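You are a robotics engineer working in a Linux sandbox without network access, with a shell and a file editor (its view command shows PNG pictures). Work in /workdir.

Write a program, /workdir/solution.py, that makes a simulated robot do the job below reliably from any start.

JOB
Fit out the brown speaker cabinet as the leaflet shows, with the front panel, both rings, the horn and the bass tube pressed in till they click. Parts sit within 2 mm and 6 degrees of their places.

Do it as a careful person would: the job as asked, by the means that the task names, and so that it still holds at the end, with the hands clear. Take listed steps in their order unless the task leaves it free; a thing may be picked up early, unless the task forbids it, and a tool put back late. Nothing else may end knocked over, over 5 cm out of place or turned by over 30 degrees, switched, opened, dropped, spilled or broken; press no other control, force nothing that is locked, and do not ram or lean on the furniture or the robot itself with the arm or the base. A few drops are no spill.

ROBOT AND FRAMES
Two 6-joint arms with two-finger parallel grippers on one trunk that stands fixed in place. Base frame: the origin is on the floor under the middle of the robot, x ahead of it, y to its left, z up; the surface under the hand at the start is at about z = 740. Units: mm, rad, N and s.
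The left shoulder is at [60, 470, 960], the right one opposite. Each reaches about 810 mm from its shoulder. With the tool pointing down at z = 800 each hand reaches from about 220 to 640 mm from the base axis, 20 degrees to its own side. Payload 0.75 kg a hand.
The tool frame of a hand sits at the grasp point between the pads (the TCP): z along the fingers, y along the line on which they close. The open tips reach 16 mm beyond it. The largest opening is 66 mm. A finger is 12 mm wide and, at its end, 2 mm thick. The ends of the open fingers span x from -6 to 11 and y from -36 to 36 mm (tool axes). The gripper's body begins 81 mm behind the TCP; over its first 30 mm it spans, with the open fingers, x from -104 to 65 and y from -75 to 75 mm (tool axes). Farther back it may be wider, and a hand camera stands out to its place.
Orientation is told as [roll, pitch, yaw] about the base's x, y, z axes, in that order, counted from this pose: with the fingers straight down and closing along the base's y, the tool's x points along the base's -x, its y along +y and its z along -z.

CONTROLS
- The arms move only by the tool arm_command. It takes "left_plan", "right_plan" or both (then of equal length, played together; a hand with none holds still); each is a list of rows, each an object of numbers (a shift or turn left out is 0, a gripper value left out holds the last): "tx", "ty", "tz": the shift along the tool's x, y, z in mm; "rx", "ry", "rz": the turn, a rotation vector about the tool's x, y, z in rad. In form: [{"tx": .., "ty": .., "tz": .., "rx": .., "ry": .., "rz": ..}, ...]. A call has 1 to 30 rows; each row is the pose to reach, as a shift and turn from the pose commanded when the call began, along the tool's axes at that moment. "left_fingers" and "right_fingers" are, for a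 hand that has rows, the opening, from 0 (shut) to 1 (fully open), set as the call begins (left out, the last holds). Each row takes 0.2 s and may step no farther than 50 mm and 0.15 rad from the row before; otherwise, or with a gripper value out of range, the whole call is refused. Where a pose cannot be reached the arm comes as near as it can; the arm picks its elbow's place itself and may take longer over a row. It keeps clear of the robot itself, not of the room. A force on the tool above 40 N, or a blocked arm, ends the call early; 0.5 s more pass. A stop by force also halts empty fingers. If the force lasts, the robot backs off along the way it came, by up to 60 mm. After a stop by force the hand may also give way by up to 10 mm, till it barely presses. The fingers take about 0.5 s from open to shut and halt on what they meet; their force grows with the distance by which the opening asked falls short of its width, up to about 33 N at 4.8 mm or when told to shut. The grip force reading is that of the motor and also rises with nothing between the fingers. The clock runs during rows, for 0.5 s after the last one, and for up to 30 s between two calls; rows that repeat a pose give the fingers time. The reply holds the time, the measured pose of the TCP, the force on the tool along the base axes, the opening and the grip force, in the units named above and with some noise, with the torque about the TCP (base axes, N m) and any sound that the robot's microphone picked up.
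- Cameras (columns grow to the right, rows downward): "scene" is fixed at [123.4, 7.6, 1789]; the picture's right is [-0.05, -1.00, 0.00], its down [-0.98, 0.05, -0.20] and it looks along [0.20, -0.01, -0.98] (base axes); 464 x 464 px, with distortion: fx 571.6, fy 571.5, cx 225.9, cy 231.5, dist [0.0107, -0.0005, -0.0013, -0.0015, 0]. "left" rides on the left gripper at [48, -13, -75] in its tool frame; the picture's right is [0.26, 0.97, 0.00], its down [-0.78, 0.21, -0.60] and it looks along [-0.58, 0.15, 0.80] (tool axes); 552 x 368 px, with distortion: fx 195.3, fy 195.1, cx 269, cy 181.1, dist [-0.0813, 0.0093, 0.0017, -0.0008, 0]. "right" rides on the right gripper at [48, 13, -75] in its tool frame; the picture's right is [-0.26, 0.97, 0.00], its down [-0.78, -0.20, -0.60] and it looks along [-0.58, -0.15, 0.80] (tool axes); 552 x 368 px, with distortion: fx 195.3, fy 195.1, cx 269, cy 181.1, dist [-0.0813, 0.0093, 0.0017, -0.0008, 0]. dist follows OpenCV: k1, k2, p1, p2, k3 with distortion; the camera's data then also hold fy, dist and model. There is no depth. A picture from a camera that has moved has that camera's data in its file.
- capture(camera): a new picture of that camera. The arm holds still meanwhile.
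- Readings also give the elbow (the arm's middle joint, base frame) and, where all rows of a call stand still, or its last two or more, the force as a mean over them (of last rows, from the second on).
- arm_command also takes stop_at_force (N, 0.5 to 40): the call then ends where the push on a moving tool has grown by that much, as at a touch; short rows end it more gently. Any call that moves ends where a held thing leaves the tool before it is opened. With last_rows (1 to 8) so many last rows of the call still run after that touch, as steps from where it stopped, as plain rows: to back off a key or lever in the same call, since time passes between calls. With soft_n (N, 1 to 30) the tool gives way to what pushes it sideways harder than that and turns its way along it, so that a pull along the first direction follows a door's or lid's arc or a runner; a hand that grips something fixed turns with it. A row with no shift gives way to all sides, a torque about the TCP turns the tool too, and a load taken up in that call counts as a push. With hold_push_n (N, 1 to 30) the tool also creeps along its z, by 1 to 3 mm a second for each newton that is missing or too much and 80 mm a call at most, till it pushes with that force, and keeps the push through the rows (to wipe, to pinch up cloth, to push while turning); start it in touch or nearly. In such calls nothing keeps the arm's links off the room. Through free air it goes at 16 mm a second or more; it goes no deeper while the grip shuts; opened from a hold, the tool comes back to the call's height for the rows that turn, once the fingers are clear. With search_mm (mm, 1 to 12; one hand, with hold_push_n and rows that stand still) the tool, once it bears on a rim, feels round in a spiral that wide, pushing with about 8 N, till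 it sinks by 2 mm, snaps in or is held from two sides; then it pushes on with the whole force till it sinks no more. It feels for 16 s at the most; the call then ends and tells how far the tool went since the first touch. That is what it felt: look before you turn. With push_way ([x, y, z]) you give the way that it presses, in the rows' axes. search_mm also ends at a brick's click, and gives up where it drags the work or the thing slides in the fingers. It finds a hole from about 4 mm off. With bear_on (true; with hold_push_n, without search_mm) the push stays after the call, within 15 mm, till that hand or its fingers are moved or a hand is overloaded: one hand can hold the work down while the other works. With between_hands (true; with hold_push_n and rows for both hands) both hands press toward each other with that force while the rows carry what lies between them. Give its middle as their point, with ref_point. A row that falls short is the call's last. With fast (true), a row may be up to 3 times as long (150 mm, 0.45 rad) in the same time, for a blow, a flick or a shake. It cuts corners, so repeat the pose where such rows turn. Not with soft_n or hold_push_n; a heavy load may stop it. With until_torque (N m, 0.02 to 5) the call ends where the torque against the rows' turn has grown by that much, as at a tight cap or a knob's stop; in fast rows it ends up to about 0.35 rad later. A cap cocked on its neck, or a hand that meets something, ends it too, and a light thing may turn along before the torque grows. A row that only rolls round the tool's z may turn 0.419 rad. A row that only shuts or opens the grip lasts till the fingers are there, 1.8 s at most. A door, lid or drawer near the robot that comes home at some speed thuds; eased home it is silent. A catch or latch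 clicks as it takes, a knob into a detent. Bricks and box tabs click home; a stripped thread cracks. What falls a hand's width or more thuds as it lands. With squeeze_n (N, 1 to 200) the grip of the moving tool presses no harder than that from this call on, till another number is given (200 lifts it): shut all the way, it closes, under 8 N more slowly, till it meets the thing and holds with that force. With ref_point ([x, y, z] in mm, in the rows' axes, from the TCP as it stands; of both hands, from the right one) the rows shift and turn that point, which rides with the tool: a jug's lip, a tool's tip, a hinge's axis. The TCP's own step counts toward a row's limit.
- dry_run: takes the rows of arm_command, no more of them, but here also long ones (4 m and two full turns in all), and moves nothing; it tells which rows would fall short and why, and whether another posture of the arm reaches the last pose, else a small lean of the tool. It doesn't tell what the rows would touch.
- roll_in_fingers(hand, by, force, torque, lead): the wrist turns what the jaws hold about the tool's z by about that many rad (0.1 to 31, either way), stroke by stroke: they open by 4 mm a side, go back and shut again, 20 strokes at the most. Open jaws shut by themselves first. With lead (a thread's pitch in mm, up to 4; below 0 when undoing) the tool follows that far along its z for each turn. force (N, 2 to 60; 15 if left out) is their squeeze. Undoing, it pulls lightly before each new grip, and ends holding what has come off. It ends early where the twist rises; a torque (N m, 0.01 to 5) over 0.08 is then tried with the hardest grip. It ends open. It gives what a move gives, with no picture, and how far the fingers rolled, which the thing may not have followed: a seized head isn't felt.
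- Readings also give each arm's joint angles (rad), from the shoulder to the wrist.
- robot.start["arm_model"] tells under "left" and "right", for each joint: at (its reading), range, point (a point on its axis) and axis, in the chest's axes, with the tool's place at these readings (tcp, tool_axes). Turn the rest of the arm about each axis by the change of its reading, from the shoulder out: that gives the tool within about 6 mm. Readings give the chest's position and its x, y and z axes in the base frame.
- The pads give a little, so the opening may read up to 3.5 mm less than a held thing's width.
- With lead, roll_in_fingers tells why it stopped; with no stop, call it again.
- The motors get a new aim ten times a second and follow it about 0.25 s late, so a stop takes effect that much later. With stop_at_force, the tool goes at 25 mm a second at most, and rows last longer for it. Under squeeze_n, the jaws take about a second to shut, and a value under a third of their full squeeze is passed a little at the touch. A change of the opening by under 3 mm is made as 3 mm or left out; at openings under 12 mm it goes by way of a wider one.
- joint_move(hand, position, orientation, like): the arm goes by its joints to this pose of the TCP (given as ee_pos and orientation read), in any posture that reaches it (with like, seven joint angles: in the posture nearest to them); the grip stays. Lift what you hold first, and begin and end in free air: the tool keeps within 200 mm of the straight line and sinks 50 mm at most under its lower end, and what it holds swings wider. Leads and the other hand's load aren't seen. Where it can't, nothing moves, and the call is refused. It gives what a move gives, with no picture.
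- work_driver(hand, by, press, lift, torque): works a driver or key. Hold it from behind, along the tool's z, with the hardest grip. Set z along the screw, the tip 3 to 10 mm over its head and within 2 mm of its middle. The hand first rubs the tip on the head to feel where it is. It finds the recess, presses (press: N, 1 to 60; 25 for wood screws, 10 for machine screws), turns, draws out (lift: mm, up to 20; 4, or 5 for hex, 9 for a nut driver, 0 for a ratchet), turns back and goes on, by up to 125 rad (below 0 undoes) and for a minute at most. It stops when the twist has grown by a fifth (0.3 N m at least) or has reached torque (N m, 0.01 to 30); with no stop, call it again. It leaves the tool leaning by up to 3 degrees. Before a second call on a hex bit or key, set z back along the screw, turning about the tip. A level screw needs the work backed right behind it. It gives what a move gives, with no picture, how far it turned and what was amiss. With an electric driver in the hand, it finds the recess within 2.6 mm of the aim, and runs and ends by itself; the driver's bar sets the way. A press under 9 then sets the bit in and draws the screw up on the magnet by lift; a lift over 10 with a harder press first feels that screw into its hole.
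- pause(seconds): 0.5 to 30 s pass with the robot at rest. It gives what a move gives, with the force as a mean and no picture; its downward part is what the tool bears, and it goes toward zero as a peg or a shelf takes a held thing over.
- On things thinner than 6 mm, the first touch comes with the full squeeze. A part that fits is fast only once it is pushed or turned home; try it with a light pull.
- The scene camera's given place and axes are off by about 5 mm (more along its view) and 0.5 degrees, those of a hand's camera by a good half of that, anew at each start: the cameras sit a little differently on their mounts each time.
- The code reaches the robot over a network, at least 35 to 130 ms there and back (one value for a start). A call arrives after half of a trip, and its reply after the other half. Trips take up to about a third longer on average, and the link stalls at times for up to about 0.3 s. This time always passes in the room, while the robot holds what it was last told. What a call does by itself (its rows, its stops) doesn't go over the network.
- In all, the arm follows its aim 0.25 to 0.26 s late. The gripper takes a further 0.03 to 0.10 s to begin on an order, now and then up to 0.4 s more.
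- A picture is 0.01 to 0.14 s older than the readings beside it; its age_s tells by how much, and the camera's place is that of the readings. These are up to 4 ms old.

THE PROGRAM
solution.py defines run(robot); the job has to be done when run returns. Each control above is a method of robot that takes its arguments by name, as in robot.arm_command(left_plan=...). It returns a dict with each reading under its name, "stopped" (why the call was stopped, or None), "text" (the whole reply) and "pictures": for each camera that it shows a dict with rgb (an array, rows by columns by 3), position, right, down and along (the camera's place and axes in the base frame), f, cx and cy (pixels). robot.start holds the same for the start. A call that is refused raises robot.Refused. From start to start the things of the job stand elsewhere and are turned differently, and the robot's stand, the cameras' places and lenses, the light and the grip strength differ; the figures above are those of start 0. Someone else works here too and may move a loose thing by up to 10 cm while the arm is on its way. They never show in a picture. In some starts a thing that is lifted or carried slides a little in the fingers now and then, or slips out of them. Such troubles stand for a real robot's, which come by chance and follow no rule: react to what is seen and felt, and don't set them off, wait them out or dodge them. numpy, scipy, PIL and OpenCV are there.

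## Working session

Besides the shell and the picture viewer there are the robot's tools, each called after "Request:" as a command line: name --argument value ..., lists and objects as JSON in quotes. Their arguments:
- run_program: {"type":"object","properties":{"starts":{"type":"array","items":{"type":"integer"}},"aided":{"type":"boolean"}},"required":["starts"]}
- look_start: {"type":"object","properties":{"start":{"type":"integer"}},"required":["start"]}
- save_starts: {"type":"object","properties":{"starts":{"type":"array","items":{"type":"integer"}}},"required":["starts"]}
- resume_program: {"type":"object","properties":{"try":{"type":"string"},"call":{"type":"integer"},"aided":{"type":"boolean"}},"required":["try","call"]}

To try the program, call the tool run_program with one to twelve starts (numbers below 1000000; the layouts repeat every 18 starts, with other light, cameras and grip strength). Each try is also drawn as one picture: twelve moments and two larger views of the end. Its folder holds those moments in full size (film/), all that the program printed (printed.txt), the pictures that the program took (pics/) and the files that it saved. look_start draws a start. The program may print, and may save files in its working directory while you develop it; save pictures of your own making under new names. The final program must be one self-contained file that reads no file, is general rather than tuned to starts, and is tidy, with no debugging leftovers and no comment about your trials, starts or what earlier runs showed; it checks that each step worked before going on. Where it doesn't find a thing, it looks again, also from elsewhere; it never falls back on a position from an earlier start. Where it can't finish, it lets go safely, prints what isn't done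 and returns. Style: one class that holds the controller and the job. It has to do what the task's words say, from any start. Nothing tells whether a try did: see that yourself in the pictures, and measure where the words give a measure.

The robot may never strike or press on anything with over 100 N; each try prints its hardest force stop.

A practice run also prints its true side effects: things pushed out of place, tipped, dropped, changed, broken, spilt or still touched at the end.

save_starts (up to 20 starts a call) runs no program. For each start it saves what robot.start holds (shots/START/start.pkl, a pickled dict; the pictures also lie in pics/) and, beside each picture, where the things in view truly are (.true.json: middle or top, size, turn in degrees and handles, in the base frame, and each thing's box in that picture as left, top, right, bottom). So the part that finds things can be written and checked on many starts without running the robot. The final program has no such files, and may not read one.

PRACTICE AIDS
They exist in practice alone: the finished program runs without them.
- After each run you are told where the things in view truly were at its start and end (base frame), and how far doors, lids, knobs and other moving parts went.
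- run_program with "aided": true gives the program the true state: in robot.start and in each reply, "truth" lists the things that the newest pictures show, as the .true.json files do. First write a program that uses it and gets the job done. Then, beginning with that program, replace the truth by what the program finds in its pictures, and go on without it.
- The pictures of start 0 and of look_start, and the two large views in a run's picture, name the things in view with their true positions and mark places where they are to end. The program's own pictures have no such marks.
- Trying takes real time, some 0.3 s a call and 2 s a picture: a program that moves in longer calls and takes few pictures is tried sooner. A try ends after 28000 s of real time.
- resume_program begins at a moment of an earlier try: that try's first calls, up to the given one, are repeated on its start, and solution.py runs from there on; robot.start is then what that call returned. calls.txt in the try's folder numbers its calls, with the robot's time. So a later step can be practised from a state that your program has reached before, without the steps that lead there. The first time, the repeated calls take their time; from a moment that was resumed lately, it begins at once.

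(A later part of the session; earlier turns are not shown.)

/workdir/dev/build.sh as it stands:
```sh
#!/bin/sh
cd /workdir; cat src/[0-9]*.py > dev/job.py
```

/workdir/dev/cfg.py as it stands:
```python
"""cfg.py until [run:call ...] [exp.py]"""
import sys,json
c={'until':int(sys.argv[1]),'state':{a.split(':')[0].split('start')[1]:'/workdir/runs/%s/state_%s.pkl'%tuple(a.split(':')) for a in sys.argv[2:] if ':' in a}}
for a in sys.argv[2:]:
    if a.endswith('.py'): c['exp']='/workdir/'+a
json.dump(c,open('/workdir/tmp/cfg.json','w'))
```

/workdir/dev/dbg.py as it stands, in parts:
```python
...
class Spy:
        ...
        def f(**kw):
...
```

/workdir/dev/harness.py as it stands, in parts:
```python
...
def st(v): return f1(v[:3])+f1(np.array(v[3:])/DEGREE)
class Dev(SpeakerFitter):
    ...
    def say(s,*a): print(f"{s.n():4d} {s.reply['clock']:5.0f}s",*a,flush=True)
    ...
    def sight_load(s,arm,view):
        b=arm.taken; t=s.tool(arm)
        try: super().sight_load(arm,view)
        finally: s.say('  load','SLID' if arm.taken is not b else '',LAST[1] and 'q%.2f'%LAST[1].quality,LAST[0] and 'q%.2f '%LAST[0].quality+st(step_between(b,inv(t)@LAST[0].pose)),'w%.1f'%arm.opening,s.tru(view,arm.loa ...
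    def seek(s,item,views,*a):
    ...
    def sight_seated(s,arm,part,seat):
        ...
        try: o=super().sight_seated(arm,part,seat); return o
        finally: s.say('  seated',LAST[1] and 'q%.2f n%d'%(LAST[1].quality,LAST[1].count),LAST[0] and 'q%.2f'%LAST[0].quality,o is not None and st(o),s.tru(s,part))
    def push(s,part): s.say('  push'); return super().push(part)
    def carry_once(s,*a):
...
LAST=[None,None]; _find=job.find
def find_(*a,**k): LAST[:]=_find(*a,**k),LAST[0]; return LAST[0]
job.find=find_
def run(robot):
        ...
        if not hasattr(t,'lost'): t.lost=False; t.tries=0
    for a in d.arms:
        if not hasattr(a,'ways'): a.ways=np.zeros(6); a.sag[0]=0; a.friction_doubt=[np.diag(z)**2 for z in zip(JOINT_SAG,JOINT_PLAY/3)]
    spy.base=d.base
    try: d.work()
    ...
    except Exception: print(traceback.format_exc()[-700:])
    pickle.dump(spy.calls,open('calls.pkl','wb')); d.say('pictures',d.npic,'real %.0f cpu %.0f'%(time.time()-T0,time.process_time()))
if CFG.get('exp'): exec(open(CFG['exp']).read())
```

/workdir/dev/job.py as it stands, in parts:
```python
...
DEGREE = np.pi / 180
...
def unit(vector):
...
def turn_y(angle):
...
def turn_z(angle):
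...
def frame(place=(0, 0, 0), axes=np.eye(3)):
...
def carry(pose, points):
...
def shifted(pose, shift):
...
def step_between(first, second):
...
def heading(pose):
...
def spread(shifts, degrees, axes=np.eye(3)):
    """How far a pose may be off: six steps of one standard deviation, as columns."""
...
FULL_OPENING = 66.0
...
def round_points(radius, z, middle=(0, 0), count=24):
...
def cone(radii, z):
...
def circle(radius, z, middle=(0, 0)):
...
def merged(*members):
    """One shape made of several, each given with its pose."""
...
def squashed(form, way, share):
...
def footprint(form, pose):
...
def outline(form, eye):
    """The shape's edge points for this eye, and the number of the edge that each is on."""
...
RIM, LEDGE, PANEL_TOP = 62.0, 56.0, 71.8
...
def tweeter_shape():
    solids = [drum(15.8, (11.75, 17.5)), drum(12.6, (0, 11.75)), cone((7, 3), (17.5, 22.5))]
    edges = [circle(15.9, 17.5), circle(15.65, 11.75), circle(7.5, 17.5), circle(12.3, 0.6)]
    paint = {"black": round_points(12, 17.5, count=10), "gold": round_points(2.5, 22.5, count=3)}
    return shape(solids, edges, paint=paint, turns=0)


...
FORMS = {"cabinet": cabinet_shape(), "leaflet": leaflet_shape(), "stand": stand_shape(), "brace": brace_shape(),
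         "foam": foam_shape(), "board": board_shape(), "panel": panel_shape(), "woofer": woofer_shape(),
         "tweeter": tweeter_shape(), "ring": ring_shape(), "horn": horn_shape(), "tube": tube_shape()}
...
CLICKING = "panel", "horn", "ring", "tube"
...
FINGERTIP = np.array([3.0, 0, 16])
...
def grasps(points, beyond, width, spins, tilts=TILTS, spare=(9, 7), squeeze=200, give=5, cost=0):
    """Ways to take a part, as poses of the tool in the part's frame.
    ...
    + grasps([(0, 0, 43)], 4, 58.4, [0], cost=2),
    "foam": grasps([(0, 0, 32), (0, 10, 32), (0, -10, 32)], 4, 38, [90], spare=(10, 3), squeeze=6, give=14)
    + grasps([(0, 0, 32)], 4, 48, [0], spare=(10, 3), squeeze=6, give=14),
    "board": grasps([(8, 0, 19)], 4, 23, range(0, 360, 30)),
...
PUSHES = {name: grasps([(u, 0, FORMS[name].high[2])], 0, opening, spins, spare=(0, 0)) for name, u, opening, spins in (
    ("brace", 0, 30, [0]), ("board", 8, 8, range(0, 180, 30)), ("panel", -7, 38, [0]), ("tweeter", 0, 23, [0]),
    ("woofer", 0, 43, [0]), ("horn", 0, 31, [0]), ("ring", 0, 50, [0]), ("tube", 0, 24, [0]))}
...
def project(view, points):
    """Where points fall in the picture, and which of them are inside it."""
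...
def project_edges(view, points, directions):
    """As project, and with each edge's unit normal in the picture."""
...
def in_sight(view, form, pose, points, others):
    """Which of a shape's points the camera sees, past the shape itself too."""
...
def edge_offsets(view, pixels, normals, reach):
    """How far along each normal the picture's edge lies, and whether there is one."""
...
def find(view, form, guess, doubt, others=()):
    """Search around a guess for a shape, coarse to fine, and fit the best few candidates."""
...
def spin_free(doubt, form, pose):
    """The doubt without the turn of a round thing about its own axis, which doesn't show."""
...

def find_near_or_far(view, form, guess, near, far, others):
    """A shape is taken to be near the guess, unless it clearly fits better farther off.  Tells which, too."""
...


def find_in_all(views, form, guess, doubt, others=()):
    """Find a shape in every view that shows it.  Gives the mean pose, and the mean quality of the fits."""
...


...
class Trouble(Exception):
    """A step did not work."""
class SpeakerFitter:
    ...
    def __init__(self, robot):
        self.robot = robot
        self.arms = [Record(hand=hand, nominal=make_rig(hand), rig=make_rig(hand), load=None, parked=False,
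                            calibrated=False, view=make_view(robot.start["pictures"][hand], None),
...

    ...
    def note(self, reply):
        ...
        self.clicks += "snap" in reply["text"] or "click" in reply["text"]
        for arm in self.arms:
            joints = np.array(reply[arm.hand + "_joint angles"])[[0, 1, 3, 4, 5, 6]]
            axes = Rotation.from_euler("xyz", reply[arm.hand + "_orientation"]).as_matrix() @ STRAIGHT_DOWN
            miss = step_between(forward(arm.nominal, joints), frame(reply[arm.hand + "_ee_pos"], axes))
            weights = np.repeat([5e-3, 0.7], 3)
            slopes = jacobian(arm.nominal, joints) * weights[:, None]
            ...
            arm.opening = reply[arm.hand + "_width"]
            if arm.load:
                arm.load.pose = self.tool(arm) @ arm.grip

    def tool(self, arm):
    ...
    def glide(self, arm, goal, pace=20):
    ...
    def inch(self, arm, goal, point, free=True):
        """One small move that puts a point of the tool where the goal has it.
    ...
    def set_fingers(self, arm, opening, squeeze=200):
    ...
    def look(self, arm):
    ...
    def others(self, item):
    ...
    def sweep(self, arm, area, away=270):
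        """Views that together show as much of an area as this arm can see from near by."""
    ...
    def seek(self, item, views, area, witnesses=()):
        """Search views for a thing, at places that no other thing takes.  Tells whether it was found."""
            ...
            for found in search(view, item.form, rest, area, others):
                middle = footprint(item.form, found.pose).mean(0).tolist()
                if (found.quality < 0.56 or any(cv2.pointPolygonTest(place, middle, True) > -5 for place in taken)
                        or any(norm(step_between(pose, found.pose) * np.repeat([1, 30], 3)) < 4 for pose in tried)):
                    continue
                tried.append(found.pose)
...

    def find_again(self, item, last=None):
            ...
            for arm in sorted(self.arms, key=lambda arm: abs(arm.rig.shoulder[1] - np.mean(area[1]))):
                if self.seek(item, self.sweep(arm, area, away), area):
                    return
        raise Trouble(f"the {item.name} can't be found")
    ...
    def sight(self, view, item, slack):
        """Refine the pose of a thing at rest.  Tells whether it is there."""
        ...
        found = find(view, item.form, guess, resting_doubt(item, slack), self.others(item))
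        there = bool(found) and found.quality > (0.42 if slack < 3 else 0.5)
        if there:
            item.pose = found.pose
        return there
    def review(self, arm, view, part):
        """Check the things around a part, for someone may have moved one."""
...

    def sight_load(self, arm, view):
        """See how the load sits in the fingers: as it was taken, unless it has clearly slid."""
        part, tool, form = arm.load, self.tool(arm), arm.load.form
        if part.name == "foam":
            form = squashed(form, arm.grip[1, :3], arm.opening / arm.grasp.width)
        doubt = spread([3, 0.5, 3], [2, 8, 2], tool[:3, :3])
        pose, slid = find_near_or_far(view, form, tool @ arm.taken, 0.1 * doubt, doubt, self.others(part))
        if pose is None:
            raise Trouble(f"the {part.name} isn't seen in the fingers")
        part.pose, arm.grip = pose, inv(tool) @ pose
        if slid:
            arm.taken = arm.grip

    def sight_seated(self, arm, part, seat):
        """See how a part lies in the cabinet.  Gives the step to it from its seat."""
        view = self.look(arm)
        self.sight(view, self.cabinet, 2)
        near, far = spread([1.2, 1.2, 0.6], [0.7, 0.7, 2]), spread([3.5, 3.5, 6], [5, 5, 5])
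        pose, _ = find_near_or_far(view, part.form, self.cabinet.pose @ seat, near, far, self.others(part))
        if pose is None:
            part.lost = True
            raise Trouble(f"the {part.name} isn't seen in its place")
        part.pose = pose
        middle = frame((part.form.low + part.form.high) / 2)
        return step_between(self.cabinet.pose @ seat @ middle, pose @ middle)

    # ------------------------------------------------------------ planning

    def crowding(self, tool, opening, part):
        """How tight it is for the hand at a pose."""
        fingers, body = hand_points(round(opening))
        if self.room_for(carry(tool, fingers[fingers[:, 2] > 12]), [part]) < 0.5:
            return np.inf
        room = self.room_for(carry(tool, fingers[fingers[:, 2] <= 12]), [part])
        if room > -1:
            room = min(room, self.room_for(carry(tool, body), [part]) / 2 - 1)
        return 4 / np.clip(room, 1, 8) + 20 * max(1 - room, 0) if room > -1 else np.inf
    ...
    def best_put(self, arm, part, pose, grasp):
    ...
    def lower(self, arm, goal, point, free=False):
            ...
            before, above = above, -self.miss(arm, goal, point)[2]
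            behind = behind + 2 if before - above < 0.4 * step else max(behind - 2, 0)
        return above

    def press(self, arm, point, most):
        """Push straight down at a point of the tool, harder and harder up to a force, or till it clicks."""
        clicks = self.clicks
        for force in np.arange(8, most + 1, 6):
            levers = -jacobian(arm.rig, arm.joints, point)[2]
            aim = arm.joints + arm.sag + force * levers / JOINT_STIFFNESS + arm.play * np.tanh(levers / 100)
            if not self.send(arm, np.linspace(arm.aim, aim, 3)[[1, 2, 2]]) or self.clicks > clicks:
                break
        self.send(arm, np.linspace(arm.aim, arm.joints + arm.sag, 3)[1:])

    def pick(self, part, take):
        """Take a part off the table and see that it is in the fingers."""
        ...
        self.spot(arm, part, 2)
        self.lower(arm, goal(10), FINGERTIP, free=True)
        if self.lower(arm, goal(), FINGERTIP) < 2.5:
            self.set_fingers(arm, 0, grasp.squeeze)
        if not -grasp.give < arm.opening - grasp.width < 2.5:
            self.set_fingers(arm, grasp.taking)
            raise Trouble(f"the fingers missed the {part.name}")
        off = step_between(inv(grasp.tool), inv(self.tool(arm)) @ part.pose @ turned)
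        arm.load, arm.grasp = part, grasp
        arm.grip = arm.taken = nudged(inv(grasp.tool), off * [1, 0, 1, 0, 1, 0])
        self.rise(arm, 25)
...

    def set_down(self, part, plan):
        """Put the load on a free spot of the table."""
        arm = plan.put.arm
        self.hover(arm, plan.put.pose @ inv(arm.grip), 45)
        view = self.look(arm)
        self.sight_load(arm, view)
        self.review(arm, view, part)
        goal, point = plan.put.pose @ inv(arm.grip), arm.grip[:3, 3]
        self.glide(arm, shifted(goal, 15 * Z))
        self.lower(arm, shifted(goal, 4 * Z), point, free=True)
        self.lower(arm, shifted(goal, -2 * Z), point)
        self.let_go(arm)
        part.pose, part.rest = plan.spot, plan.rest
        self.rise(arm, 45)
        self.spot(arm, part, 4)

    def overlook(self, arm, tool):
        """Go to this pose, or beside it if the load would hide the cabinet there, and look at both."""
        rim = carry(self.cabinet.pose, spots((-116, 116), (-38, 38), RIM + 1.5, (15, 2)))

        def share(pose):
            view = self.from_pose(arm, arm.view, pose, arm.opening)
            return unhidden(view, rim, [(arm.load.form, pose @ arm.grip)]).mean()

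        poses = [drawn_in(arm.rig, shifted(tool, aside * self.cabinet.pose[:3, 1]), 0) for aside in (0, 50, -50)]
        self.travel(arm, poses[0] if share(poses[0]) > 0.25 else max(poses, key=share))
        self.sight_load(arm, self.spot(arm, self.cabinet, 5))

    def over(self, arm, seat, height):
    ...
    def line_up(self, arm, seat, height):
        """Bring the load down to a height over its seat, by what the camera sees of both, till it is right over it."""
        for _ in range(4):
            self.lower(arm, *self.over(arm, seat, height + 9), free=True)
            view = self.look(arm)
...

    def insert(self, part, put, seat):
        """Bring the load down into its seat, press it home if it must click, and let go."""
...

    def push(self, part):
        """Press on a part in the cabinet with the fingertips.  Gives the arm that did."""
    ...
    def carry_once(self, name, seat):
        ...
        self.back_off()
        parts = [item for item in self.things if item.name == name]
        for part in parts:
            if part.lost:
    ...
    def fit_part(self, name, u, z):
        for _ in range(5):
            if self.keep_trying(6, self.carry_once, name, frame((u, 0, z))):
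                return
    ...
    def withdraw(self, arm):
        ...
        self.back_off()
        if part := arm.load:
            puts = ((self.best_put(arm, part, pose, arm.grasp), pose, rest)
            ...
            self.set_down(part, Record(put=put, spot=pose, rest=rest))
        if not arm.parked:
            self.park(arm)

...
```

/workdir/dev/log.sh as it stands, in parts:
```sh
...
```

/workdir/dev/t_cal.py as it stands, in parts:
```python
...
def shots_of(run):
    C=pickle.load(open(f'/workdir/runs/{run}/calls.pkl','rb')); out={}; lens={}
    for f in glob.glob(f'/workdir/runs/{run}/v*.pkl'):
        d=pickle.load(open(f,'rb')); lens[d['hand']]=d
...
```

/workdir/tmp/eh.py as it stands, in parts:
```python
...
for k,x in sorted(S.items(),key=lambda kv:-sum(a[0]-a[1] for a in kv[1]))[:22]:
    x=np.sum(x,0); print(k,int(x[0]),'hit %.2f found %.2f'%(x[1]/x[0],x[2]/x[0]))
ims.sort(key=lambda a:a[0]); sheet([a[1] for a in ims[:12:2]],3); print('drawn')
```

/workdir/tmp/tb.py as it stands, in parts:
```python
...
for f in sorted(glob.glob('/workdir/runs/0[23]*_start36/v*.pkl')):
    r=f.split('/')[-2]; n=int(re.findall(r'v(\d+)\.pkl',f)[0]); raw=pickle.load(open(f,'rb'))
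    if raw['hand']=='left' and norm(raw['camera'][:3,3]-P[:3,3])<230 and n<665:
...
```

```bash
cd /workdir; cat > tmp/ed.py <<'E'
def sub(p,a,b):
    p='/workdir/src/'+p; import glob; p=glob.glob(p+'*')[0]; s=open(p).read()
    assert s.count(a)==1,(p,s.count(a),a[:60]); open(p,'w').write(s.replace(a,b))
def between(p,a,z,b):
    p='/workdir/src/'+p; import glob; p=glob.glob(p+'*')[0]; s=open(p).read()
    i=s.index(a); j=s.index(z,i) if z else len(s); open(p,'w').write(s[:i]+b+s[j:])
E
cat > tmp/x.py <<'E'
from ed import *
between('30','def find_near_or_far','def find_in_all','''def find_simplest(view, form, cases, others, margin=0.07):
    """Try guesses with their doubts in turn: a later one counts only if it clearly fits better.

    Gives the shape's pose, or None, and the number of the case.
    """
    best, number = Record(quality=0.42 - margin, pose=None), 0
    for k, (guess, doubt) in enumerate(cases):
        if best.quality < (0.93 if k < 2 else 0.7):
            found = find(view, form, guess, spin_free(doubt, form, guess), others)
            if found and found.quality > max(best.quality + margin, 0.55 * (k > 1)):
                best, number = found, k
    return best.pose, number


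''')
between('50','    def sight_load',None,'''    def sight_load(self, arm, view):
        """See how the load sits in the fingers: as it was taken, unless it has clearly slid."""
        part, tool, form, margin = arm.load, self.tool(arm), arm.load.form, 0.07
        if part.name == "foam":
            form, margin = squashed(form, arm.grip[1, :3], arm.opening / arm.grasp.width), 0.14
        doubt, pads = spread([3, 0.5, 3], [2, 8, 2], tool[:3, :3]), frame(FINGERTIP - 3 * Z)
        cases = [(tool @ pads @ frame(axes=turn_y(angle * DEGREE)) @ inv(pads) @ arm.taken, doubt)
                 for angle in (0, 18, -18, 36, -36, 54, -54)]
        pose, slid = find_simplest(view, form, [(cases[0][0], 0.1 * doubt), *cases], self.others(part), margin)
        arm.doubts = arm.doubts + 1 if pose is None else 0
        if pose is None:
            raise Trouble(f"the {part.name} isn't seen in the fingers")
        part.pose, arm.grip = pose, inv(tool) @ pose
        if slid:
            arm.taken, change = arm.grip, step_between(arm.grasp.tool @ pads, inv(arm.grip) @ pads)
            if norm(change[:3]) > 4.5 or norm(change[3:]) > 6 * DEGREE:
                arm.grasp = Record(**{**vars(arm.grasp), "tool": inv(arm.grip)})
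                raise Trouble(f"the {part.name} has slid in the fingers")

    def sight_seated(self, arm, part, seat):
        """See how a part lies in the cabinet.  Gives the step to it from its seat."""
        view = self.look(arm)
        self.sight(view, self.cabinet, 2)
        home = self.cabinet.pose @ seat
        cases = [(home, spread([1.2, 1.2, 0.5], [0.6, 0.6, 2])), (shifted(home, 3 * Z), spread([3, 3, 5], [5, 5, 5]))]
        if part.name == "foam":
            cases = [(home, spread([3.5, 3.5, 0.4], [0.4, 0.4, 6])), (shifted(home, 8 * Z), spread([4] * 3, [9] * 3))]
        pose, _ = find_simplest(view, part.form, cases, self.others(part), 0.15 if part.name == "foam" else 0.07)
        if pose is None:
            part.lost = True
            raise Trouble(f"the {part.name} isn't seen in its place")
        part.pose = pose
        middle = frame((part.form.low + part.form.high) / 2)
        return step_between(home @ middle, pose @ middle)

''')
sub('40','load=None, parked=False,','load=None, parked=False, doubts=0,')
sub('50','''                middle = footprint(item.form, found.pose).mean(0).tolist()
''','''                middle = footprint(item.form, found.pose).mean(0).tolist()
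                if item is self.cabinet and found.pose[:3, 0] @ item.pose[:3, 0] < 0:
                    continue
''')
sub('50','''        there = bool(found) and found.quality > (0.42 if slack < 3 else 0.5)
        if there:
''','''        there = bool(found) and found.quality > (0.42 if slack < 3 else 0.5)
        if there and found.count > item.form.radius:
''')
sub('50','''                if self.seek(item, self.sweep(arm, area, away), area):
''','''                if not arm.load and arm.opening < FULL_OPENING - 3:
                    self.set_fingers(arm, FULL_OPENING)
                if self.seek(item, self.sweep(arm, area, away), area):
''')
sub('70','''            behind = behind + 2 if before - above < 0.4 * step else max(behind - 2, 0)
        return above
''','''            behind = behind + 2 if before - above < 0.4 * step else max(behind - 2, 0)
        if free and above > 2.5:
            raise Trouble(f"the {arm.hand} hand is held up")
        return above

    def centre(self, arm, goal, within, drag=False):
        """Bring the fingertips sideways to where a pose has them.  To drag, aim beyond by what friction holds back."""
        beyond = np.zeros(3)
        for _ in range(6 if drag else 2):
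            miss = self.miss(arm, goal, FINGERTIP)
            if norm(miss[:2]) > within or abs(miss[5]) > DEGREE:
                self.inch(arm, shifted(goal, beyond), FINGERTIP, free=False)
                beyond += 0.6 * drag * self.miss(arm, goal, FINGERTIP)[:3] * [1, 1, 0]
''')
sub('70','''        self.lower(arm, goal(10), FINGERTIP, free=True)
        if self.lower(arm, goal(), FINGERTIP) < 2.5:
''','''        self.lower(arm, goal(10), FINGERTIP, free=True)
        self.centre(arm, goal(9), 2)
        if self.lower(arm, goal(), FINGERTIP) < 2.5:
            self.centre(arm, goal(), 2)
''')
sub('70','''        arm.load, arm.grasp = part, grasp
''','''        arm.load, arm.grasp, arm.doubts = part, grasp, 0
''')
between('70','    def set_down','    def overlook','''    def set_down(self, part, plan):
        """Put the load on a free spot of the table, by feel alone if the camera can't tell how it is held."""
        arm, by_feel = plan.put.arm, plan.put.arm.doubts > 1
        self.hover(arm, plan.put.pose @ inv(arm.grip), 45)
        view = self.look(arm)
        if not by_feel:
            self.sight_load(arm, view)
        self.review(arm, view, part)
        goal, point = plan.put.pose @ inv(arm.grip), arm.grip[:3, 3]
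        if not by_feel:
            self.glide(arm, shifted(goal, 15 * Z))
            self.lower(arm, shifted(goal, 7 * Z), point, free=True)
        self.lower(arm, shifted(goal, -2 * Z), point)
        self.let_go(arm)
        part.pose, part.rest = plan.spot, plan.rest
        self.rise(arm, 45)
        self.spot(arm, part, 4)

    def lay_aside(self, arm):
        """Put the load down on any free spot."""
        part = arm.load
        for _, pose, rest in self.free_spots(part, [arm]):
            put = self.best_put(arm, part, pose, arm.grasp)
            if put.cost < np.inf:
                return self.set_down(part, Record(put=put, spot=pose, rest=rest))
        raise Trouble(f"there is no room to put the {part.name} down")

''')
between('70','        for _ in range(4):\n            self.lower(arm, *self.over(arm, seat, height + 9)','    def insert','''        for tries in range(4):
            if tries:
                self.glide(arm, self.over(arm, seat, height + 16)[0])
            self.lower(arm, *self.over(arm, seat, height + 9), free=True)
            view = self.look(arm)
            self.sight(view, self.cabinet, 1.2)
            self.sight_load(arm, view)
            self.lower(arm, *self.over(arm, seat, height), free=True)
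            if norm(self.miss(arm, *self.over(arm, seat, height))[:2]) < 0.9 + 0.2 * tries:
                break

''')
between('70','    def push(',None,'''    def push(self, part, seat):
        """Press a part in the cabinet home with the fingertips, or drag the foam to its place.  Gives the arm."""
        holds = self.holds(self.best_take, part, part.pose, PUSHES)
        if not holds:
            raise Trouble(f"the fingertips can't get at the {part.name}")
        arm, tool = holds[0].arm, inv(self.cabinet.pose) @ holds[0].pose @ holds[0].grasp.tool
        rise, move = 30 + max(RIM - tool[2, 3], 0), seat @ inv(part.pose) @ self.cabinet.pose
        self.hover(arm, self.cabinet.pose @ tool, rise)
        self.set_fingers(arm, holds[0].grasp.taking)
        self.spot(arm, self.cabinet, 2.5)
        self.glide(arm, shifted(self.cabinet.pose @ tool, 16 * Z))
        self.lower(arm, shifted(self.cabinet.pose @ tool, 7 * Z), FINGERTIP, free=True)
        self.lower(arm, shifted(self.cabinet.pose @ tool, -1.5 * Z), FINGERTIP)
        if part.name == "foam":
            move = frame([*move[:2, 3], 0], turn_z(heading(move)))
            self.centre(arm, self.cabinet.pose @ move @ inv(self.cabinet.pose) @ self.tool(arm), 0.5, drag=True)
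        else:
            self.press(arm, FINGERTIP, 38 if part.name in CLICKING else 14)
        self.rise(arm, rise + 8)
        self.set_fingers(arm, FULL_OPENING)
        return arm

    def fit(self, part, put):
        """Put the load into its seat and see that it is home, with a few pushes if need be."""
        arm, seat, clicks = put.arm, inv(self.cabinet.pose) @ put.pose, self.clicks
        self.insert(part, put, seat)
        part.tries += 1
        loose = part.name == "foam"
        for pushes in range(5 if loose else 3):
            if pushes:
                arm = self.push(part, seat)
            off = self.sight_seated(arm, part, seat)
            aside, askew, allowed = norm(off[:2]), norm(off[3:]) / DEGREE, 0.9 + 0.15 * (part.tries + pushes)
            placed = aside < (allowed if loose else 3.5) and off[2] < allowed + 0.5 and askew < 3 * allowed + 1
            if self.clicks > clicks if part.name in CLICKING else placed:
                self.things = [item for item in self.things if item is not part]
                inside = inv(self.cabinet.pose) @ part.pose if loose else seat
                self.cabinet.form = merged((self.cabinet.form, frame()), (part.form, inside))
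                return
            if off[2] > 3 if loose else aside > 3.5:
                break
        raise Trouble(f"the {part.name} isn't home")

''')
sub('25','''    ("brace", 0, 30, [0]), ("board"''','''    ("brace", 0, 30, [0]), ("foam", 0, 18, range(0, 180, 15)), ("board"''')
sub('25','''spare=(10, 3), squeeze=6, give=14)
    + grasps([(0, 0, 32)], 4, 48, [0], spare=(10, 3)''','''spare=(10, 2), squeeze=6, give=14)
    + grasps([(0, 0, 32)], 4, 48, [0], spare=(10, 2)''')
between('80','        if part := arm.load:','        if not arm.parked:\n            self.park','''        if arm.load:
            self.lay_aside(arm)
''')
sub('80','''        parts = [item for item in self.things if item.name == name]
''','''        for arm in self.arms:
            if arm.load and arm.doubts > 1:
                self.lay_aside(arm)
        parts = [item for item in self.things if item.name == name]
''')
sub('80','self.keep_trying(6, self.carry_once','self.keep_trying(9, self.carry_once')
E
cd tmp; python3 x.py; cd ..; sh dev/build.sh; sh dev/log.sh 036_start40 | awk '/STATE 11/{f=1} f' | head -30; sh dev/log.sh 036_start40 | grep -A3 -B6 catches | head -30
```

```text
692 STATE 11 tube
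692 plan tube 12.2 left w32 tilt 42 drop 5 seat (5s)
699 sight tube q0.78 n152 [-0.3 -1.5 -0.6][-0.1 -0.2 -0.8] T[395 80 754] y-109 t84 z[736, 771]
707 lower left -0.5 calls 4 miss [-0.1 -0.4 0.5][0.1 -0.2 0.1] F[-2.1 1.7 1.1]
708 shut w30.8 33.6
710 load q0.70 q0.73 [1.4 -0.3 -1.1][0.3 0.2 -0.3] w30.8 T[396 82 779] y-109 t84 z[761, 796]
714 sight cabinet q0.57 n735 [-0.7 0 1.3][0.1 0.5 0.3] T[411 -139 771] y-92 t0 z[740, 802]
714 load q0.21 q0.39 [-4.9 -0.1 -0.9][-0.4 -17.6 0.3] w30.8 T[332 -139 860] y41 t24 z[833, 887]
Trying again: the tube isn't seen in the fingers.
714 plan tube 8.6 left w32 tilt 42 drop 5 seat (1s)
716 load q0.19 q0.40 [-5.8 -0.2 0][-0.1 -18.7 0.1] w30.8 T[331 -145 868] y40 t25 z[841, 895]
Trying again: the tube isn't seen in the fingers.
716 plan tube 8.6 left w32 tilt 42 drop 5 seat (1s)
718 load q0.20 q0.37 [-5.8 -0.2 0.2][-0.2 -18.3 0.2] w30.8 T[330 -142 862] y40 t24 z[835, 889]
Trying again: the tube isn't seen in the fingers.
718 plan tube 8.7 left w32 tilt 42 drop 5 seat (1s)
720 load q0.18 q0.38 [-6.7 -0.2 1.3][-0.1 -19.3 0.1] w30.8 T[329 -144 864] y40 t24 z[838, 891]
Trying again: the tube isn't seen in the fingers.
720 plan tube 8.7 left w32 tilt 42 drop 5 seat (1s)
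722 load q0.18 q0.38 [-5.9 -0.2 0.1][-0.2 -18.6 0.2] w30.8 T[333 -144 866] y40 t25 z[840, 893]
Trying again: the tube isn't seen in the fingers.
722 plan tube 8.7 left w32 tilt 42 drop 5 seat (1s)
724 load q0.18 q0.37 [-6.1 -0.2 0.4][-0.1 -18.6 0.1] w30.8 T[332 -144 867] y40 t25 z[840, 894]
414 load q0.58 q0.59 [0.9 0 0.4][-0.3 1 0] w30 T[421 -144 848] y143 t1 z[836, 860]
419 load SLID q0.49 q0.63 [0.7 -0.1 1.2][-0.1 1.2 0] w30 T[423 -144 830] y142 t0 z[819, 842]
428 load q0.58 q0.62 [0.1 -0.3 -0.4][0.6 -0.1 0] w30 T[423 -143 834] y143 t3 z[821, 847]
439 load q0.55 q0.59 [0 -0.3 -0.2][0.6 -0.2 0] w30 T[422 -143 833] y143 t2 z[821, 846]
444 lined up 29 [0.6 0.3 0.5][0 0.4 0.2] F[-3.1 -3.3 0.3]
448 lower left 7.9 calls 4 miss [-3.1 -2.6 -7.9][0.3 -0.3 -0.2] F[-7 -5.3 8]
Trying again: the tweeter catches on its way in.
449 plan tweeter 2.5 right w32 tilt 0 drop 2 seat (0s)
451 sight cabinet q0.91 n253 [2.1 2 -0.2][0 0 0.4] T[412 -140 771] y-92 t0 z[740, 802]
451 load q0.62 q0.62 [0 0 0.1][-0.1 0 0] w30 T[425 -143 856] y143 t1 z[844, 868]
```

```bash
cd /workdir; cat > tmp/t2.py <<'E'
import sys; sys.path.insert(0,'/workdir/dev')
from show import *
d0=load('036_start40',710); grip=inv(d0.tool)@d0.held.pose
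for n in (714,716,718):
    d=load('036_start40',n); doubt,pads=spread([3,.5,3],[2,8,2],d.tool[:3,:3]),frame(FINGERTIP-3*Z)
    for a in (0,18,-18,36,-36):
        g=d.tool@pads@frame(axes=turn_y(a*DEGREE))@inv(pads)@grip; f=find(d.view,d.held.form,g,spin_free(doubt,d.held.form,g),d.others(d.held))
        print(n,a,f and ('%.2f'%f.quality,f.count,'tilt %.1f'%(np.arccos(f.pose[2,2])/DEGREE),carry(f.pose,22*Z)))
E
python3 tmp/t2.py; sh dev/log.sh 036_start40 400 470; cd dev; R=35 python3 show.py 036_start40 419 419r 428 439 439r 451
```

```text
714 0 ('0.39', 158, 'tilt 16.7', array([ 325.31, -132.15,  863.72]))
714 18 ('0.27', 140, 'tilt 7.3', array([ 319.85, -126.45,  866.74]))
714 -18 ('0.74', 150, 'tilt 23.6', array([ 334.45, -141.6 ,  860.39]))
714 36 ('0.30', 141, 'tilt 43.5', array([ 322.88, -129.58,  863.43]))
714 -36 ('0.74', 148, 'tilt 23.6', array([ 334.5 , -141.65,  860.37]))
716 0 ('0.40', 158, 'tilt 18.5', array([ 324.29, -139.25,  871.34]))
716 18 ('0.29', 149, 'tilt 40.1', array([ 332.52, -148.24,  868.57]))
716 -18 ('0.78', 150, 'tilt 24.3', array([ 332.76, -148.21,  868.33]))
716 36 ('0.28', 143, 'tilt 48.2', array([ 325.64, -140.74,  870.59]))
716 -36 ('0.76', 148, 'tilt 24.4', array([ 332.86, -148.3 ,  868.3 ]))
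718 0 ('0.35', 156, 'tilt 14.7', array([ 324.69, -137.39,  864.95]))
718 18 ('0.29', 129, 'tilt 31.1', array([ 329.19, -143.35,  870.63]))
718 -18 ('0.76', 151, 'tilt 23.5', array([ 331.73, -144.9 ,  862.32]))
718 36 ('0.27', 147, 'tilt 54.0', array([ 325.  , -137.87,  864.75]))
718 -36 ('0.77', 148, 'tilt 23.8', array([ 331.89, -145.02,  862.29]))
409 lower left 0.2 calls 4 miss [-0.1 0 -0.2][0.2 0.1 0] F[-0.2 -0.6 1.4]
410 shut w30.4 33.1
412 load q0.59 q0.60 [0.8 -0.1 -0.5][-0.2 1.1 0] w30.4 T[332 -417 781] y106 t1 z[769, 793]
414 load q0.58 q0.59 [0.9 0 0.4][-0.3 1 0] w30 T[421 -144 848] y143 t1 z[836, 860]
419 load SLID q0.49 q0.63 [0.7 -0.1 1.2][-0.1 1.2 0] w30 T[423 -144 830] y142 t0 z[819, 842]
428 load q0.58 q0.62 [0.1 -0.3 -0.4][0.6 -0.1 0] w30 T[423 -143 834] y143 t3 z[821, 847]
439 load q0.55 q0.59 [0 -0.3 -0.2][0.6 -0.2 0] w30 T[422 -143 833] y143 t2 z[821, 846]
444 lined up 29 [0.6 0.3 0.5][0 0.4 0.2] F[-3.1 -3.3 0.3]
448 lower left 7.9 calls 4 miss [-3.1 -2.6 -7.9][0.3 -0.3 -0.2] F[-7 -5.3 8]
Trying again: the tweeter catches on its way in.
449 plan tweeter 2.5 right w32 tilt 0 drop 2 seat (0s)
451 sight cabinet q0.91 n253 [2.1 2 -0.2][0 0 0.4] T[412 -140 771] y-92 t0 z[740, 802]
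451 load q0.62 q0.62 [0 0 0.1][-0.1 0 0] w30 T[425 -143 856] y143 t1 z[844, 868]
455 load q0.54 q0.58 [0.1 -0.3 -0.4][0.6 -0.1 0] w30 T[424 -141 833] y143 t1 z[821, 845]
458 lined up 6 [0.3 0 -0.1][-0.3 0 -0.2] F[-0.5 -1.6 0.7]
463 lower left 0.5 calls 5 miss [-0.2 -0.3 -0.5][-0.2 0 -0.1] F[1.4 0.1 1.3]
466 seated q0.83 n71 q0.85 [0.6 0.4 0.6][0 -0.1 0] T[425 -140 812] y143 t0 z[800, 823]
466 STATE 6 woofer
466 plan woofer 3.3 right w52 tilt 0 drop 2 seat (1s)
466 plan woofer 3.4 right w52 tilt 0 drop 2 seat (1s)
drawn
```

View /workdir/tmp/a.png

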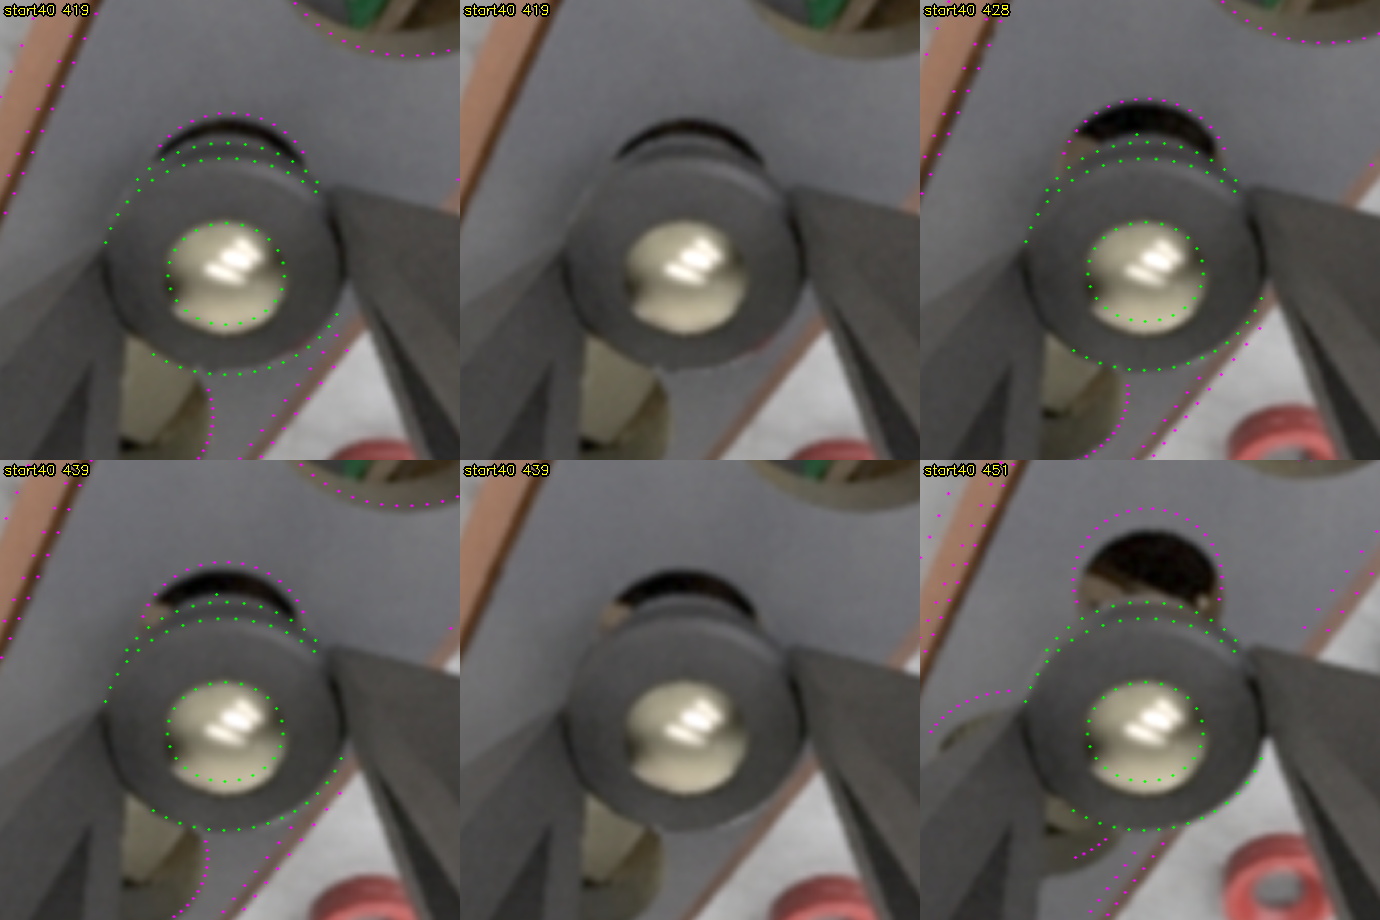

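```bash
cd /workdir; cat tmp/eh.py; cat > tmp/eh2.py <<'E'
import sys; sys.path.insert(0,'/workdir/dev')
from show import *
import re
name=sys.argv[1]; rows={}; Q=[]
for run in sys.argv[2:]:
  for f in glob.glob(f'/workdir/runs/{run}/v*.pkl'):
    n=int(re.findall(r'v(\d+)\.pkl',f)[0]); raw=pickle.load(open(f,'rb'))
    near=[p for a,p in raw['things'] if a==name and p is not None and norm((p-raw['tool'])[:3,3])<100]
    if not near: continue
    d=load(run,n); t=min([t for t in d.things if t.name==name],key=lambda t:norm((t.pose-d.tool)[:3,3])); v=d.view
    r=find(v,t.form,t.pose,spin_free(spread([2,2,1],[1,1,2]),t.form,t.pose),d.others(t))
    if not r or r.quality<.4: continue
    Q.append((r.quality,r.on_edge,r.colour))
    e,num=outline(t.form,carry(inv(r.pose),v.camera[:3,3])); seen=in_sight(v,t.form,r.pose,e[:,:3],d.others(t)); e,num=e[seen],num[seen]
    P=carry(r.pose,e[:,:3]); px,_,nm=project_edges(v,P,e[:,3:]@r.pose[:3,:3].T); off,found=edge_offsets(v,px,nm,2.5)
    rad=unit(e[:,:3]*[1,1,0]+1e-9)@r.pose[:3,:3].T; pr=((project(v,P+.05*rad)[0]-px)*nm).sum(1)/.05; pz=((project(v,P+.05*r.pose[:3,2])[0]-px)*nm).sum(1)/.05
    for k in np.unique(num): m=num==k; rows.setdefault(k,[]).append(np.c_[off[m],found[m],pr[m],pz[m]])
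print(name,len(Q),np.mean(Q,0),np.min(Q,0))
for k,R in sorted(rows.items()):
    R=np.vstack(R); g=R[:,1]>0; x=least_squares(lambda x:R[g,2:]@x-R[g,0],[0,0],loss='cauchy',f_scale=.4).x
    E=FORMS[name].edges; print(k,E[k][0,:3] if k<len(E) else 'rod',len(R),'hit %.2f'%np.mean(g&(abs(R[:,0])<.7)),'dr,dz',x,'then %.2f'%np.mean(g&(abs(R[:,0]-R[:,2:]@x)<.7)))
E
python3 - <<'E'
import sys; sys.path.insert(0,'/workdir/tmp')
from ed import *
sub('20','cone((7, 3), (17.5, 22.5))]','cone((7.6, 7, 5.4, 2.8), (17.5, 19.5, 21.6, 23))]')
sub('20','round_points(2.5, 22.5, count=3)','round_points(2.5, 23.1, count=3)')
E
sh dev/build.sh; for n in tweeter horn ring tube woofer; do python3 tmp/eh2.py $n 036_start40 036_start45 036_start38; done
```

```text
import sys; sys.path.insert(0,'/workdir/dev')
from vs import *
from collections import defaultdict
lo,hi=int(sys.argv[1]),int(sys.argv[2])
runs=sys.argv[3:]
V=cabviews(runs,lambda r: lo<=r.seated<=hi and r.dist_<260)
S=defaultdict(list); ims=[]
for v in V:
    form=v.cab; E,num=outline(form,v.camera[:3,3]); e,paint=features(v,form,frame(),[])
    idx=[np.argmin(np.abs(E-x).sum(1)) for x in e]
    px,_,n=project_edges(v,e[:,:3],e[:,3:]); d,f=edge_offsets(v,px,n,1.5); hit=f/(1+(d/.7)**4)
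    for k in np.unique(num[idx]):
        m=num[idx]==k; P=E[num==k,:3]; S[(tuple(P.min(0).round(0).tolist()),tuple(P.max(0).round(0).tolist()))].append((m.sum(),hit[m].sum(),f[m].sum()))
    print(v.n,v.seated,'q%.2f'%v.q,v.count,'edge %.2f'%hit.mean(),{c:'%.2f/%d'%(colour_match(v,{c:p},np.eye(3)[None],np.zeros((1,3)))[0],len(p)) for c,p in paint.items()})
    ims.append((v.q,crop(v,carry(v.camera,np.array([0,15,100.]))*[1,0,0]+[0,0,65],90,460,[e[hit>.5,:3],e[hit<=.5,:3]])))
for k,x in sorted(S.items(),key=lambda kv:-sum(a[0]-a[1] for a in kv[1]))[:22]:
    x=np.sum(x,0); print(k,int(x[0]),'hit %.2f found %.2f'%(x[1]/x[0],x[2]/x[0]))
ims.sort(key=lambda a:a[0]); sheet([a[1] for a in ims[:12:2]],3); print('drawn')
tweeter 27 [0.71 0.75 0.92] [0.61 0.65 0.87]
0 [15.9  0.  17.5] 1031 hit 0.87 dr,dz [ 0.02 -0.07] then 0.87
1 [15.65  0.   11.75] 447 hit 0.64 dr,dz [-0.05 -0.43] then 0.66
2 [ 7.5  0.  17.5] 514 hit 0.55 dr,dz [0.33 1.17] then 0.73
3 [12.3  0.   0.6] 203 hit 0.74 dr,dz [0.71 1.75] then 0.77
horn 12 [0.81 0.89 0.87] [0.7  0.82 0.74]
0 [19.33  0.   14.  ] 599 hit 0.90 dr,dz [ 0.03 -0.09] then 0.89
1 [19.33  0.    0.6 ] 238 hit 0.80 dr,dz [-0.04 -0.09] then 0.82
2 [9.3  0.   8.45] 324 hit 0.95 dr,dz [ 0.02 -0.14] then 0.95
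3 [14.95  0.   14.  ] 528 hit 0.88 dr,dz [-0.06  0.26] then 0.90
4 rod 132 hit 0.86 dr,dz [  0.1  512.65] then 0.83
5 rod 66 hit 0.91 dr,dz [    -0.02 -19512.69] then 0.98
ring 41 [0.71 0.76 0.89] [0.52 0.57 0.75]
0 [29.25  0.   10.  ] 2061 hit 0.86 dr,dz [ 0.02 -0.1 ] then 0.86
1 [23.4  0.  10. ] 2296 hit 0.66 dr,dz [-0.03  0.11] then 0.67
2 [29.5  0.   0.6] 906 hit 0.59 dr,dz [-0.08 -0.18] then 0.59
3 [23.4  0.   6.8] 1741 hit 0.43 dr,dz [-0.67  0.89] then 0.50
tube 17 [0.79 0.82 0.95] [0.7  0.72 0.87]
0 [15.85  0.   44.  ] 568 hit 0.81 dr,dz [0.   0.01] then 0.81
1 [15.85  0.   36.3 ] 306 hit 0.79 dr,dz [ 0.02 -0.03] then 0.80
2 [ 9.2  0.  40.1] 250 hit 0.78 dr,dz [-0.03 -0.04] then 0.78
3 [13.1  0.  44. ] 472 hit 0.65 dr,dz [0.02 0.5 ] then 0.78
4 [9.4 0.  0. ] 161 hit 0.78 dr,dz [ 0.04 -0.12] then 0.80
5 [11.55  0.    2.9 ] 169 hit 0.52 dr,dz [-0.02 -0.06] then 0.53
6 rod 193 hit 0.96 dr,dz [   -0.06 -1990.8 ] then 0.96
7 rod 179 hit 0.89 dr,dz [  -0.05 -826.55] then 0.89
8 rod 78 hit 0.91 dr,dz [ -0.12 621.58] then 0.94
9 rod 66 hit 0.91 dr,dz [  -0.05 -614.72] then 0.88
woofer 31 [0.9  0.91 0.97] [0.8  0.8  0.91]
0 [18.55  0.   28.6 ] 1705 hit 1.00 dr,dz [-0.06  0.02] then 1.00
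1 [25.9  0.  29.3] 1745 hit 0.82 dr,dz [0.04 0.02] then 0.83
2 [25.85  0.   23.4 ] 653 hit 0.61 dr,dz [0.1  0.43] then 0.62
3 [ 6.75  0.   24.2 ] 675 hit 1.00 dr,dz [ 0.09 -0.13] then 1.00
4 [16.15  0.    0.6 ] 9 hit 0.11 dr,dz [ -3.41 -10.88] then 0.22
```

```bash
cd /workdir; python3 - <<'E'
import sys; sys.path.insert(0,'/workdir/tmp')
from ed import *
sub('20','cone((7.6, 7, 5.4, 2.8), (17.5, 19.5, 21.6, 23))]','cone((7.7, 7.7, 6, 3), (17.5, 19, 21.6, 23))]')
sub('20','circle(15.65, 11.75), circle(7.5, 17.5), circle(12.3, 0.6)]','circle(15.65, 11.3), circle(7.8, 18.7), circle(12.6, 1.4)]')
E
sh dev/build.sh; python3 tmp/eh2.py tweeter 036_start40 036_start45 036_start38
python3 - <<'E'
p='/workdir/dev/harness.py'; s=open(p).read()
s=s.replace("def push(s,part): s.say('  push'); return super().push(part)","def push(s,*a): s.say('  push'); return super().push(*a)")
s=s.replace("    for a in d.arms:\n","    for a in d.arms:\n        a.doubts=getattr(a,'doubts',0)\n")
s=s.replace("""'SLID' if arm.taken is not b else '',LAST[1] and 'q%.2f'%LAST[1].quality,LAST[0] and 'q%.2f '%LAST[0].quality+st(step_between(b,inv(t)@LAST[0].pose)),""","""'SLID' if arm.taken is not b else '',qs(),st(step_between(b,arm.grip)),""")
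s=s.replace("b=arm.taken; t=s.tool(arm)\n","b=arm.taken; t=s.tool(arm); ALL.clear()\n")
s=s.replace("LAST[1] and 'q%.2f n%d'%(LAST[1].quality,LAST[1].count),LAST[0] and 'q%.2f'%LAST[0].quality,o is","qs(),o is")
s=s.replace("        o=None\n","        o=None; ALL.clear()\n")
s=s.replace("def find_(*a,**k): LAST[:]=_find(*a,**k),LAST[0]; return LAST[0]","ALL=[]\ndef qs(): return 'q'+'/'.join('%.0f'%(100*f.quality) if f else '-' for f in ALL)\ndef find_(*a,**k): LAST[:]=_find(*a,**k),LAST[0]; ALL.append(LAST[0]); return LAST[0]")
s=s.replace("d.say('pictures',d.npic,'real %.0f cpu %.0f'%(time.time()-T0,time.process_time()))","d.say('pictures',d.npic,'real %.0f cpu %.0f'%(time.time()-T0,time.process_time()),'MB',__import__('resource').getrusage(0).ru_maxrss//1000)")
open(p,'w').write(s)
E
grep -n "^def run" -A22 dev/harness.py | tail -8; cat solution.py; python3 dev/cfg.py 3 036_start48:276 036_start39:203
```

```text
tweeter 27 [0.73 0.78 0.92] [0.63 0.68 0.86]
0 [15.9  0.  17.5] 1030 hit 0.88 dr,dz [ 0.   -0.05] then 0.87
1 [15.65  0.   11.3 ] 447 hit 0.64 dr,dz [-0.09 -0.36] then 0.65
2 [ 7.8  0.  18.7] 642 hit 0.68 dr,dz [0.13 0.33] then 0.78
3 [12.6  0.   1.4] 209 hit 0.76 dr,dz [0.55 1.34] then 0.76
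89-        a.doubts=getattr(a,'doubts',0)
90-        if not hasattr(a,'ways'): a.ways=np.zeros(6); a.sag[0]=0; a.friction_doubt=[np.diag(z)**2 for z in zip(JOINT_SAG,JOINT_PLAY/3)]
91-    spy.base=d.base
92-    try: d.work()
93-    except Trouble as e: print("GAVE UP",e)
94-    except Exception: print(traceback.format_exc()[-700:])
95-    pickle.dump(spy.calls,open('calls.pkl','wb')); d.say('pictures',d.npic,'real %.0f cpu %.0f'%(time.time()-T0,time.process_time()),'MB',__import__('resource').getrusage(0).ru_maxrss//1000)
96-if CFG.get('exp'): exec(open(CFG['exp']).read())
import sys; sys.path.insert(0,'/workdir/dev')
from harness import run
```

Request:
resume_program --try "036_start39" --call 203 --aided true

```text
start 39: the program ran to its end; ended at 488 s after 72 calls; force stops 0; side effects: none; picture: runs/042_start39/film.png
truly, at the start (base frame, mm): brown speaker cabinet middle [427.0, -9.0, 771.0], turned -91.0 degrees; green crossover board middle [363.0, 205.0, 751.0], turned -172.0 degrees; foam block middle [299.0, 267.0, 758.0], turned -96.0 degrees; cabinet brace middle [485.0, 229.0, 768.0], turned -82.0 degrees; cabinet brace middle [532.0, 236.0, 768.0], turned -82.0 degrees; woofer middle [380.0, -250.0, 756.0], turned 68.0 degrees; woofer middle [495.0, -265.0, 756.0], turned 95.0 degrees; tweeter middle [289.0, -254.0, 752.0], turned -166.0 degrees; grey front panel middle [395.0, -135.0, 748.0], turned -78.0 degrees; silver trim ring middle [295.0, 81.0, 745.0], turned -98.0 degrees; silver trim ring middle [390.0, 122.0, 745.0], turned -101.0 degrees; red tweeter horn middle [468.0, 134.0, 747.0], turned -111.0 degrees; black bass tube middle [295.0, 178.0, 754.0], turned 102.0 degrees; orange scrap tray middle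 [445.0, -350.0, 751.0], turned -90.0 degrees; speaker leaflet middle [631.0, 30.0, 887.0], turned -90.0 degrees; black heat sink middle [375.0, 395.0, 758.0], turned -82.0 degrees
truly, at the end (base frame, mm): brown speaker cabinet middle [427.0, -7.0, 771.0], turned -92.0 degrees; green crossover board middle [363.0, 205.0, 751.0], turned -172.0 degrees; foam block middle [500.0, -9.0, 766.0], turned -91.0 degrees; cabinet brace middle [362.0, -6.0, 771.0], turned -92.0 degrees; cabinet brace middle [463.0, -9.0, 771.0], turned 88.0 degrees; woofer middle [380.0, -250.0, 756.0], turned 68.0 degrees; woofer middle [495.0, -265.0, 756.0], turned 95.0 degrees; tweeter middle [289.0, -254.0, 752.0], turned -166.0 degrees; grey front panel middle [395.0, -135.0, 748.0], turned -78.0 degrees; silver trim ring middle [295.0, 81.0, 745.0], turned -98.0 degrees; silver trim ring middle [390.0, 122.0, 745.0], turned -101.0 degrees; red tweeter horn middle [468.0, 134.0, 747.0], turned -111.0 degrees; black bass tube middle [295.0, 178.0, 754.0], turned 102.0 degrees; blue capacitor middle [305.0, 510.0, 756.0], turned -140.0 degrees; black keypad middle [418.0, -545.0, 783.0], turned -90.0 degrees; radio module middle [375.0, 540.0, 748.0], turned -96.0 degrees
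 203   406s STATE 2 foam real 0 cpu 1
 203   406s STATE again real 0 cpu 1
 203   406s plan foam 14.2 left w38 tilt 24 drop 11 seat (1s)
 207   414s   sight foam  q0.90 n125 [-0.9 -0.8 -0.2][-0.7 0.2 0.3] T[350.0 280.0 758.0] y-99.0 t0 z[740.0, 776.0]
 218   424s   lower left 0.1 calls 5 miss [-0.0 -0.5 -0.1][-0.3 0.3 -0.2] F [-0.5 1.5 1.5]
 219   426s   shut w33.1 4.4
 221   428s   load  q70/74 [-0.5 -0.0 -0.1][-0.0 -0.6 -0.2] w30.2 T[350.0 279.0 783.0] y-99.0 t0 z[765.0, 801.0]
 224   435s   load  q58/72/69/58/51/44/46/45 [-0.4 -0.0 -0.3][0.0 0.2 -0.3] w30.2 T[497.0 -8.0 846.0] y-92.0 t2 z[827.0, 866.0]
 238   447s   load  q74/74 [-0.2 0.0 -0.3][-0.0 -0.8 -0.1] w30.2 T[500.0 -9.0 786.0] y-92.0 t1 z[768.0, 804.0]
 245   453s   load  q72/73 [-0.2 -0.0 -0.3][-0.0 -0.9 -0.1] w30.2 T[500.0 -10.0 786.0] y-92.0 t1 z[768.0, 805.0]
 255   462s   load  q71/73 [-0.2 -0.0 -0.3][-0.0 -0.8 -0.1] w30.2 T[500.0 -10.0 786.0] y-92.0 t2 z[767.0, 805.0]
 264   469s   load  q70/75 [-0.2 0.0 -0.3][0.0 -0.6 -0.1] w30.2 T[499.0 -9.0 783.0] y-91.0 t1 z[764.0, 801.0]
 270   475s   lined up 45 [-0.4 -0.4 2.4][0.7 0.9 -0.6] F [4.4 -3.4 -0.9]
 270   475s   lower left -2.4 calls 0 miss [-0.4 -0.4 2.4][0.7 0.9 -0.6] F [4.4 -3.4 -0.9]
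 273   478s   seated q66/96 [0.2 0.2 0.3][-0.0 -0.0 0.3] T[500.0 -9.0 766.0] y-91.0 t0 z[748.0, 784.0]
 273   478s STATE end real 77 cpu 5
 275   488s pictures 48 real 84 cpu 5 MB 180
```

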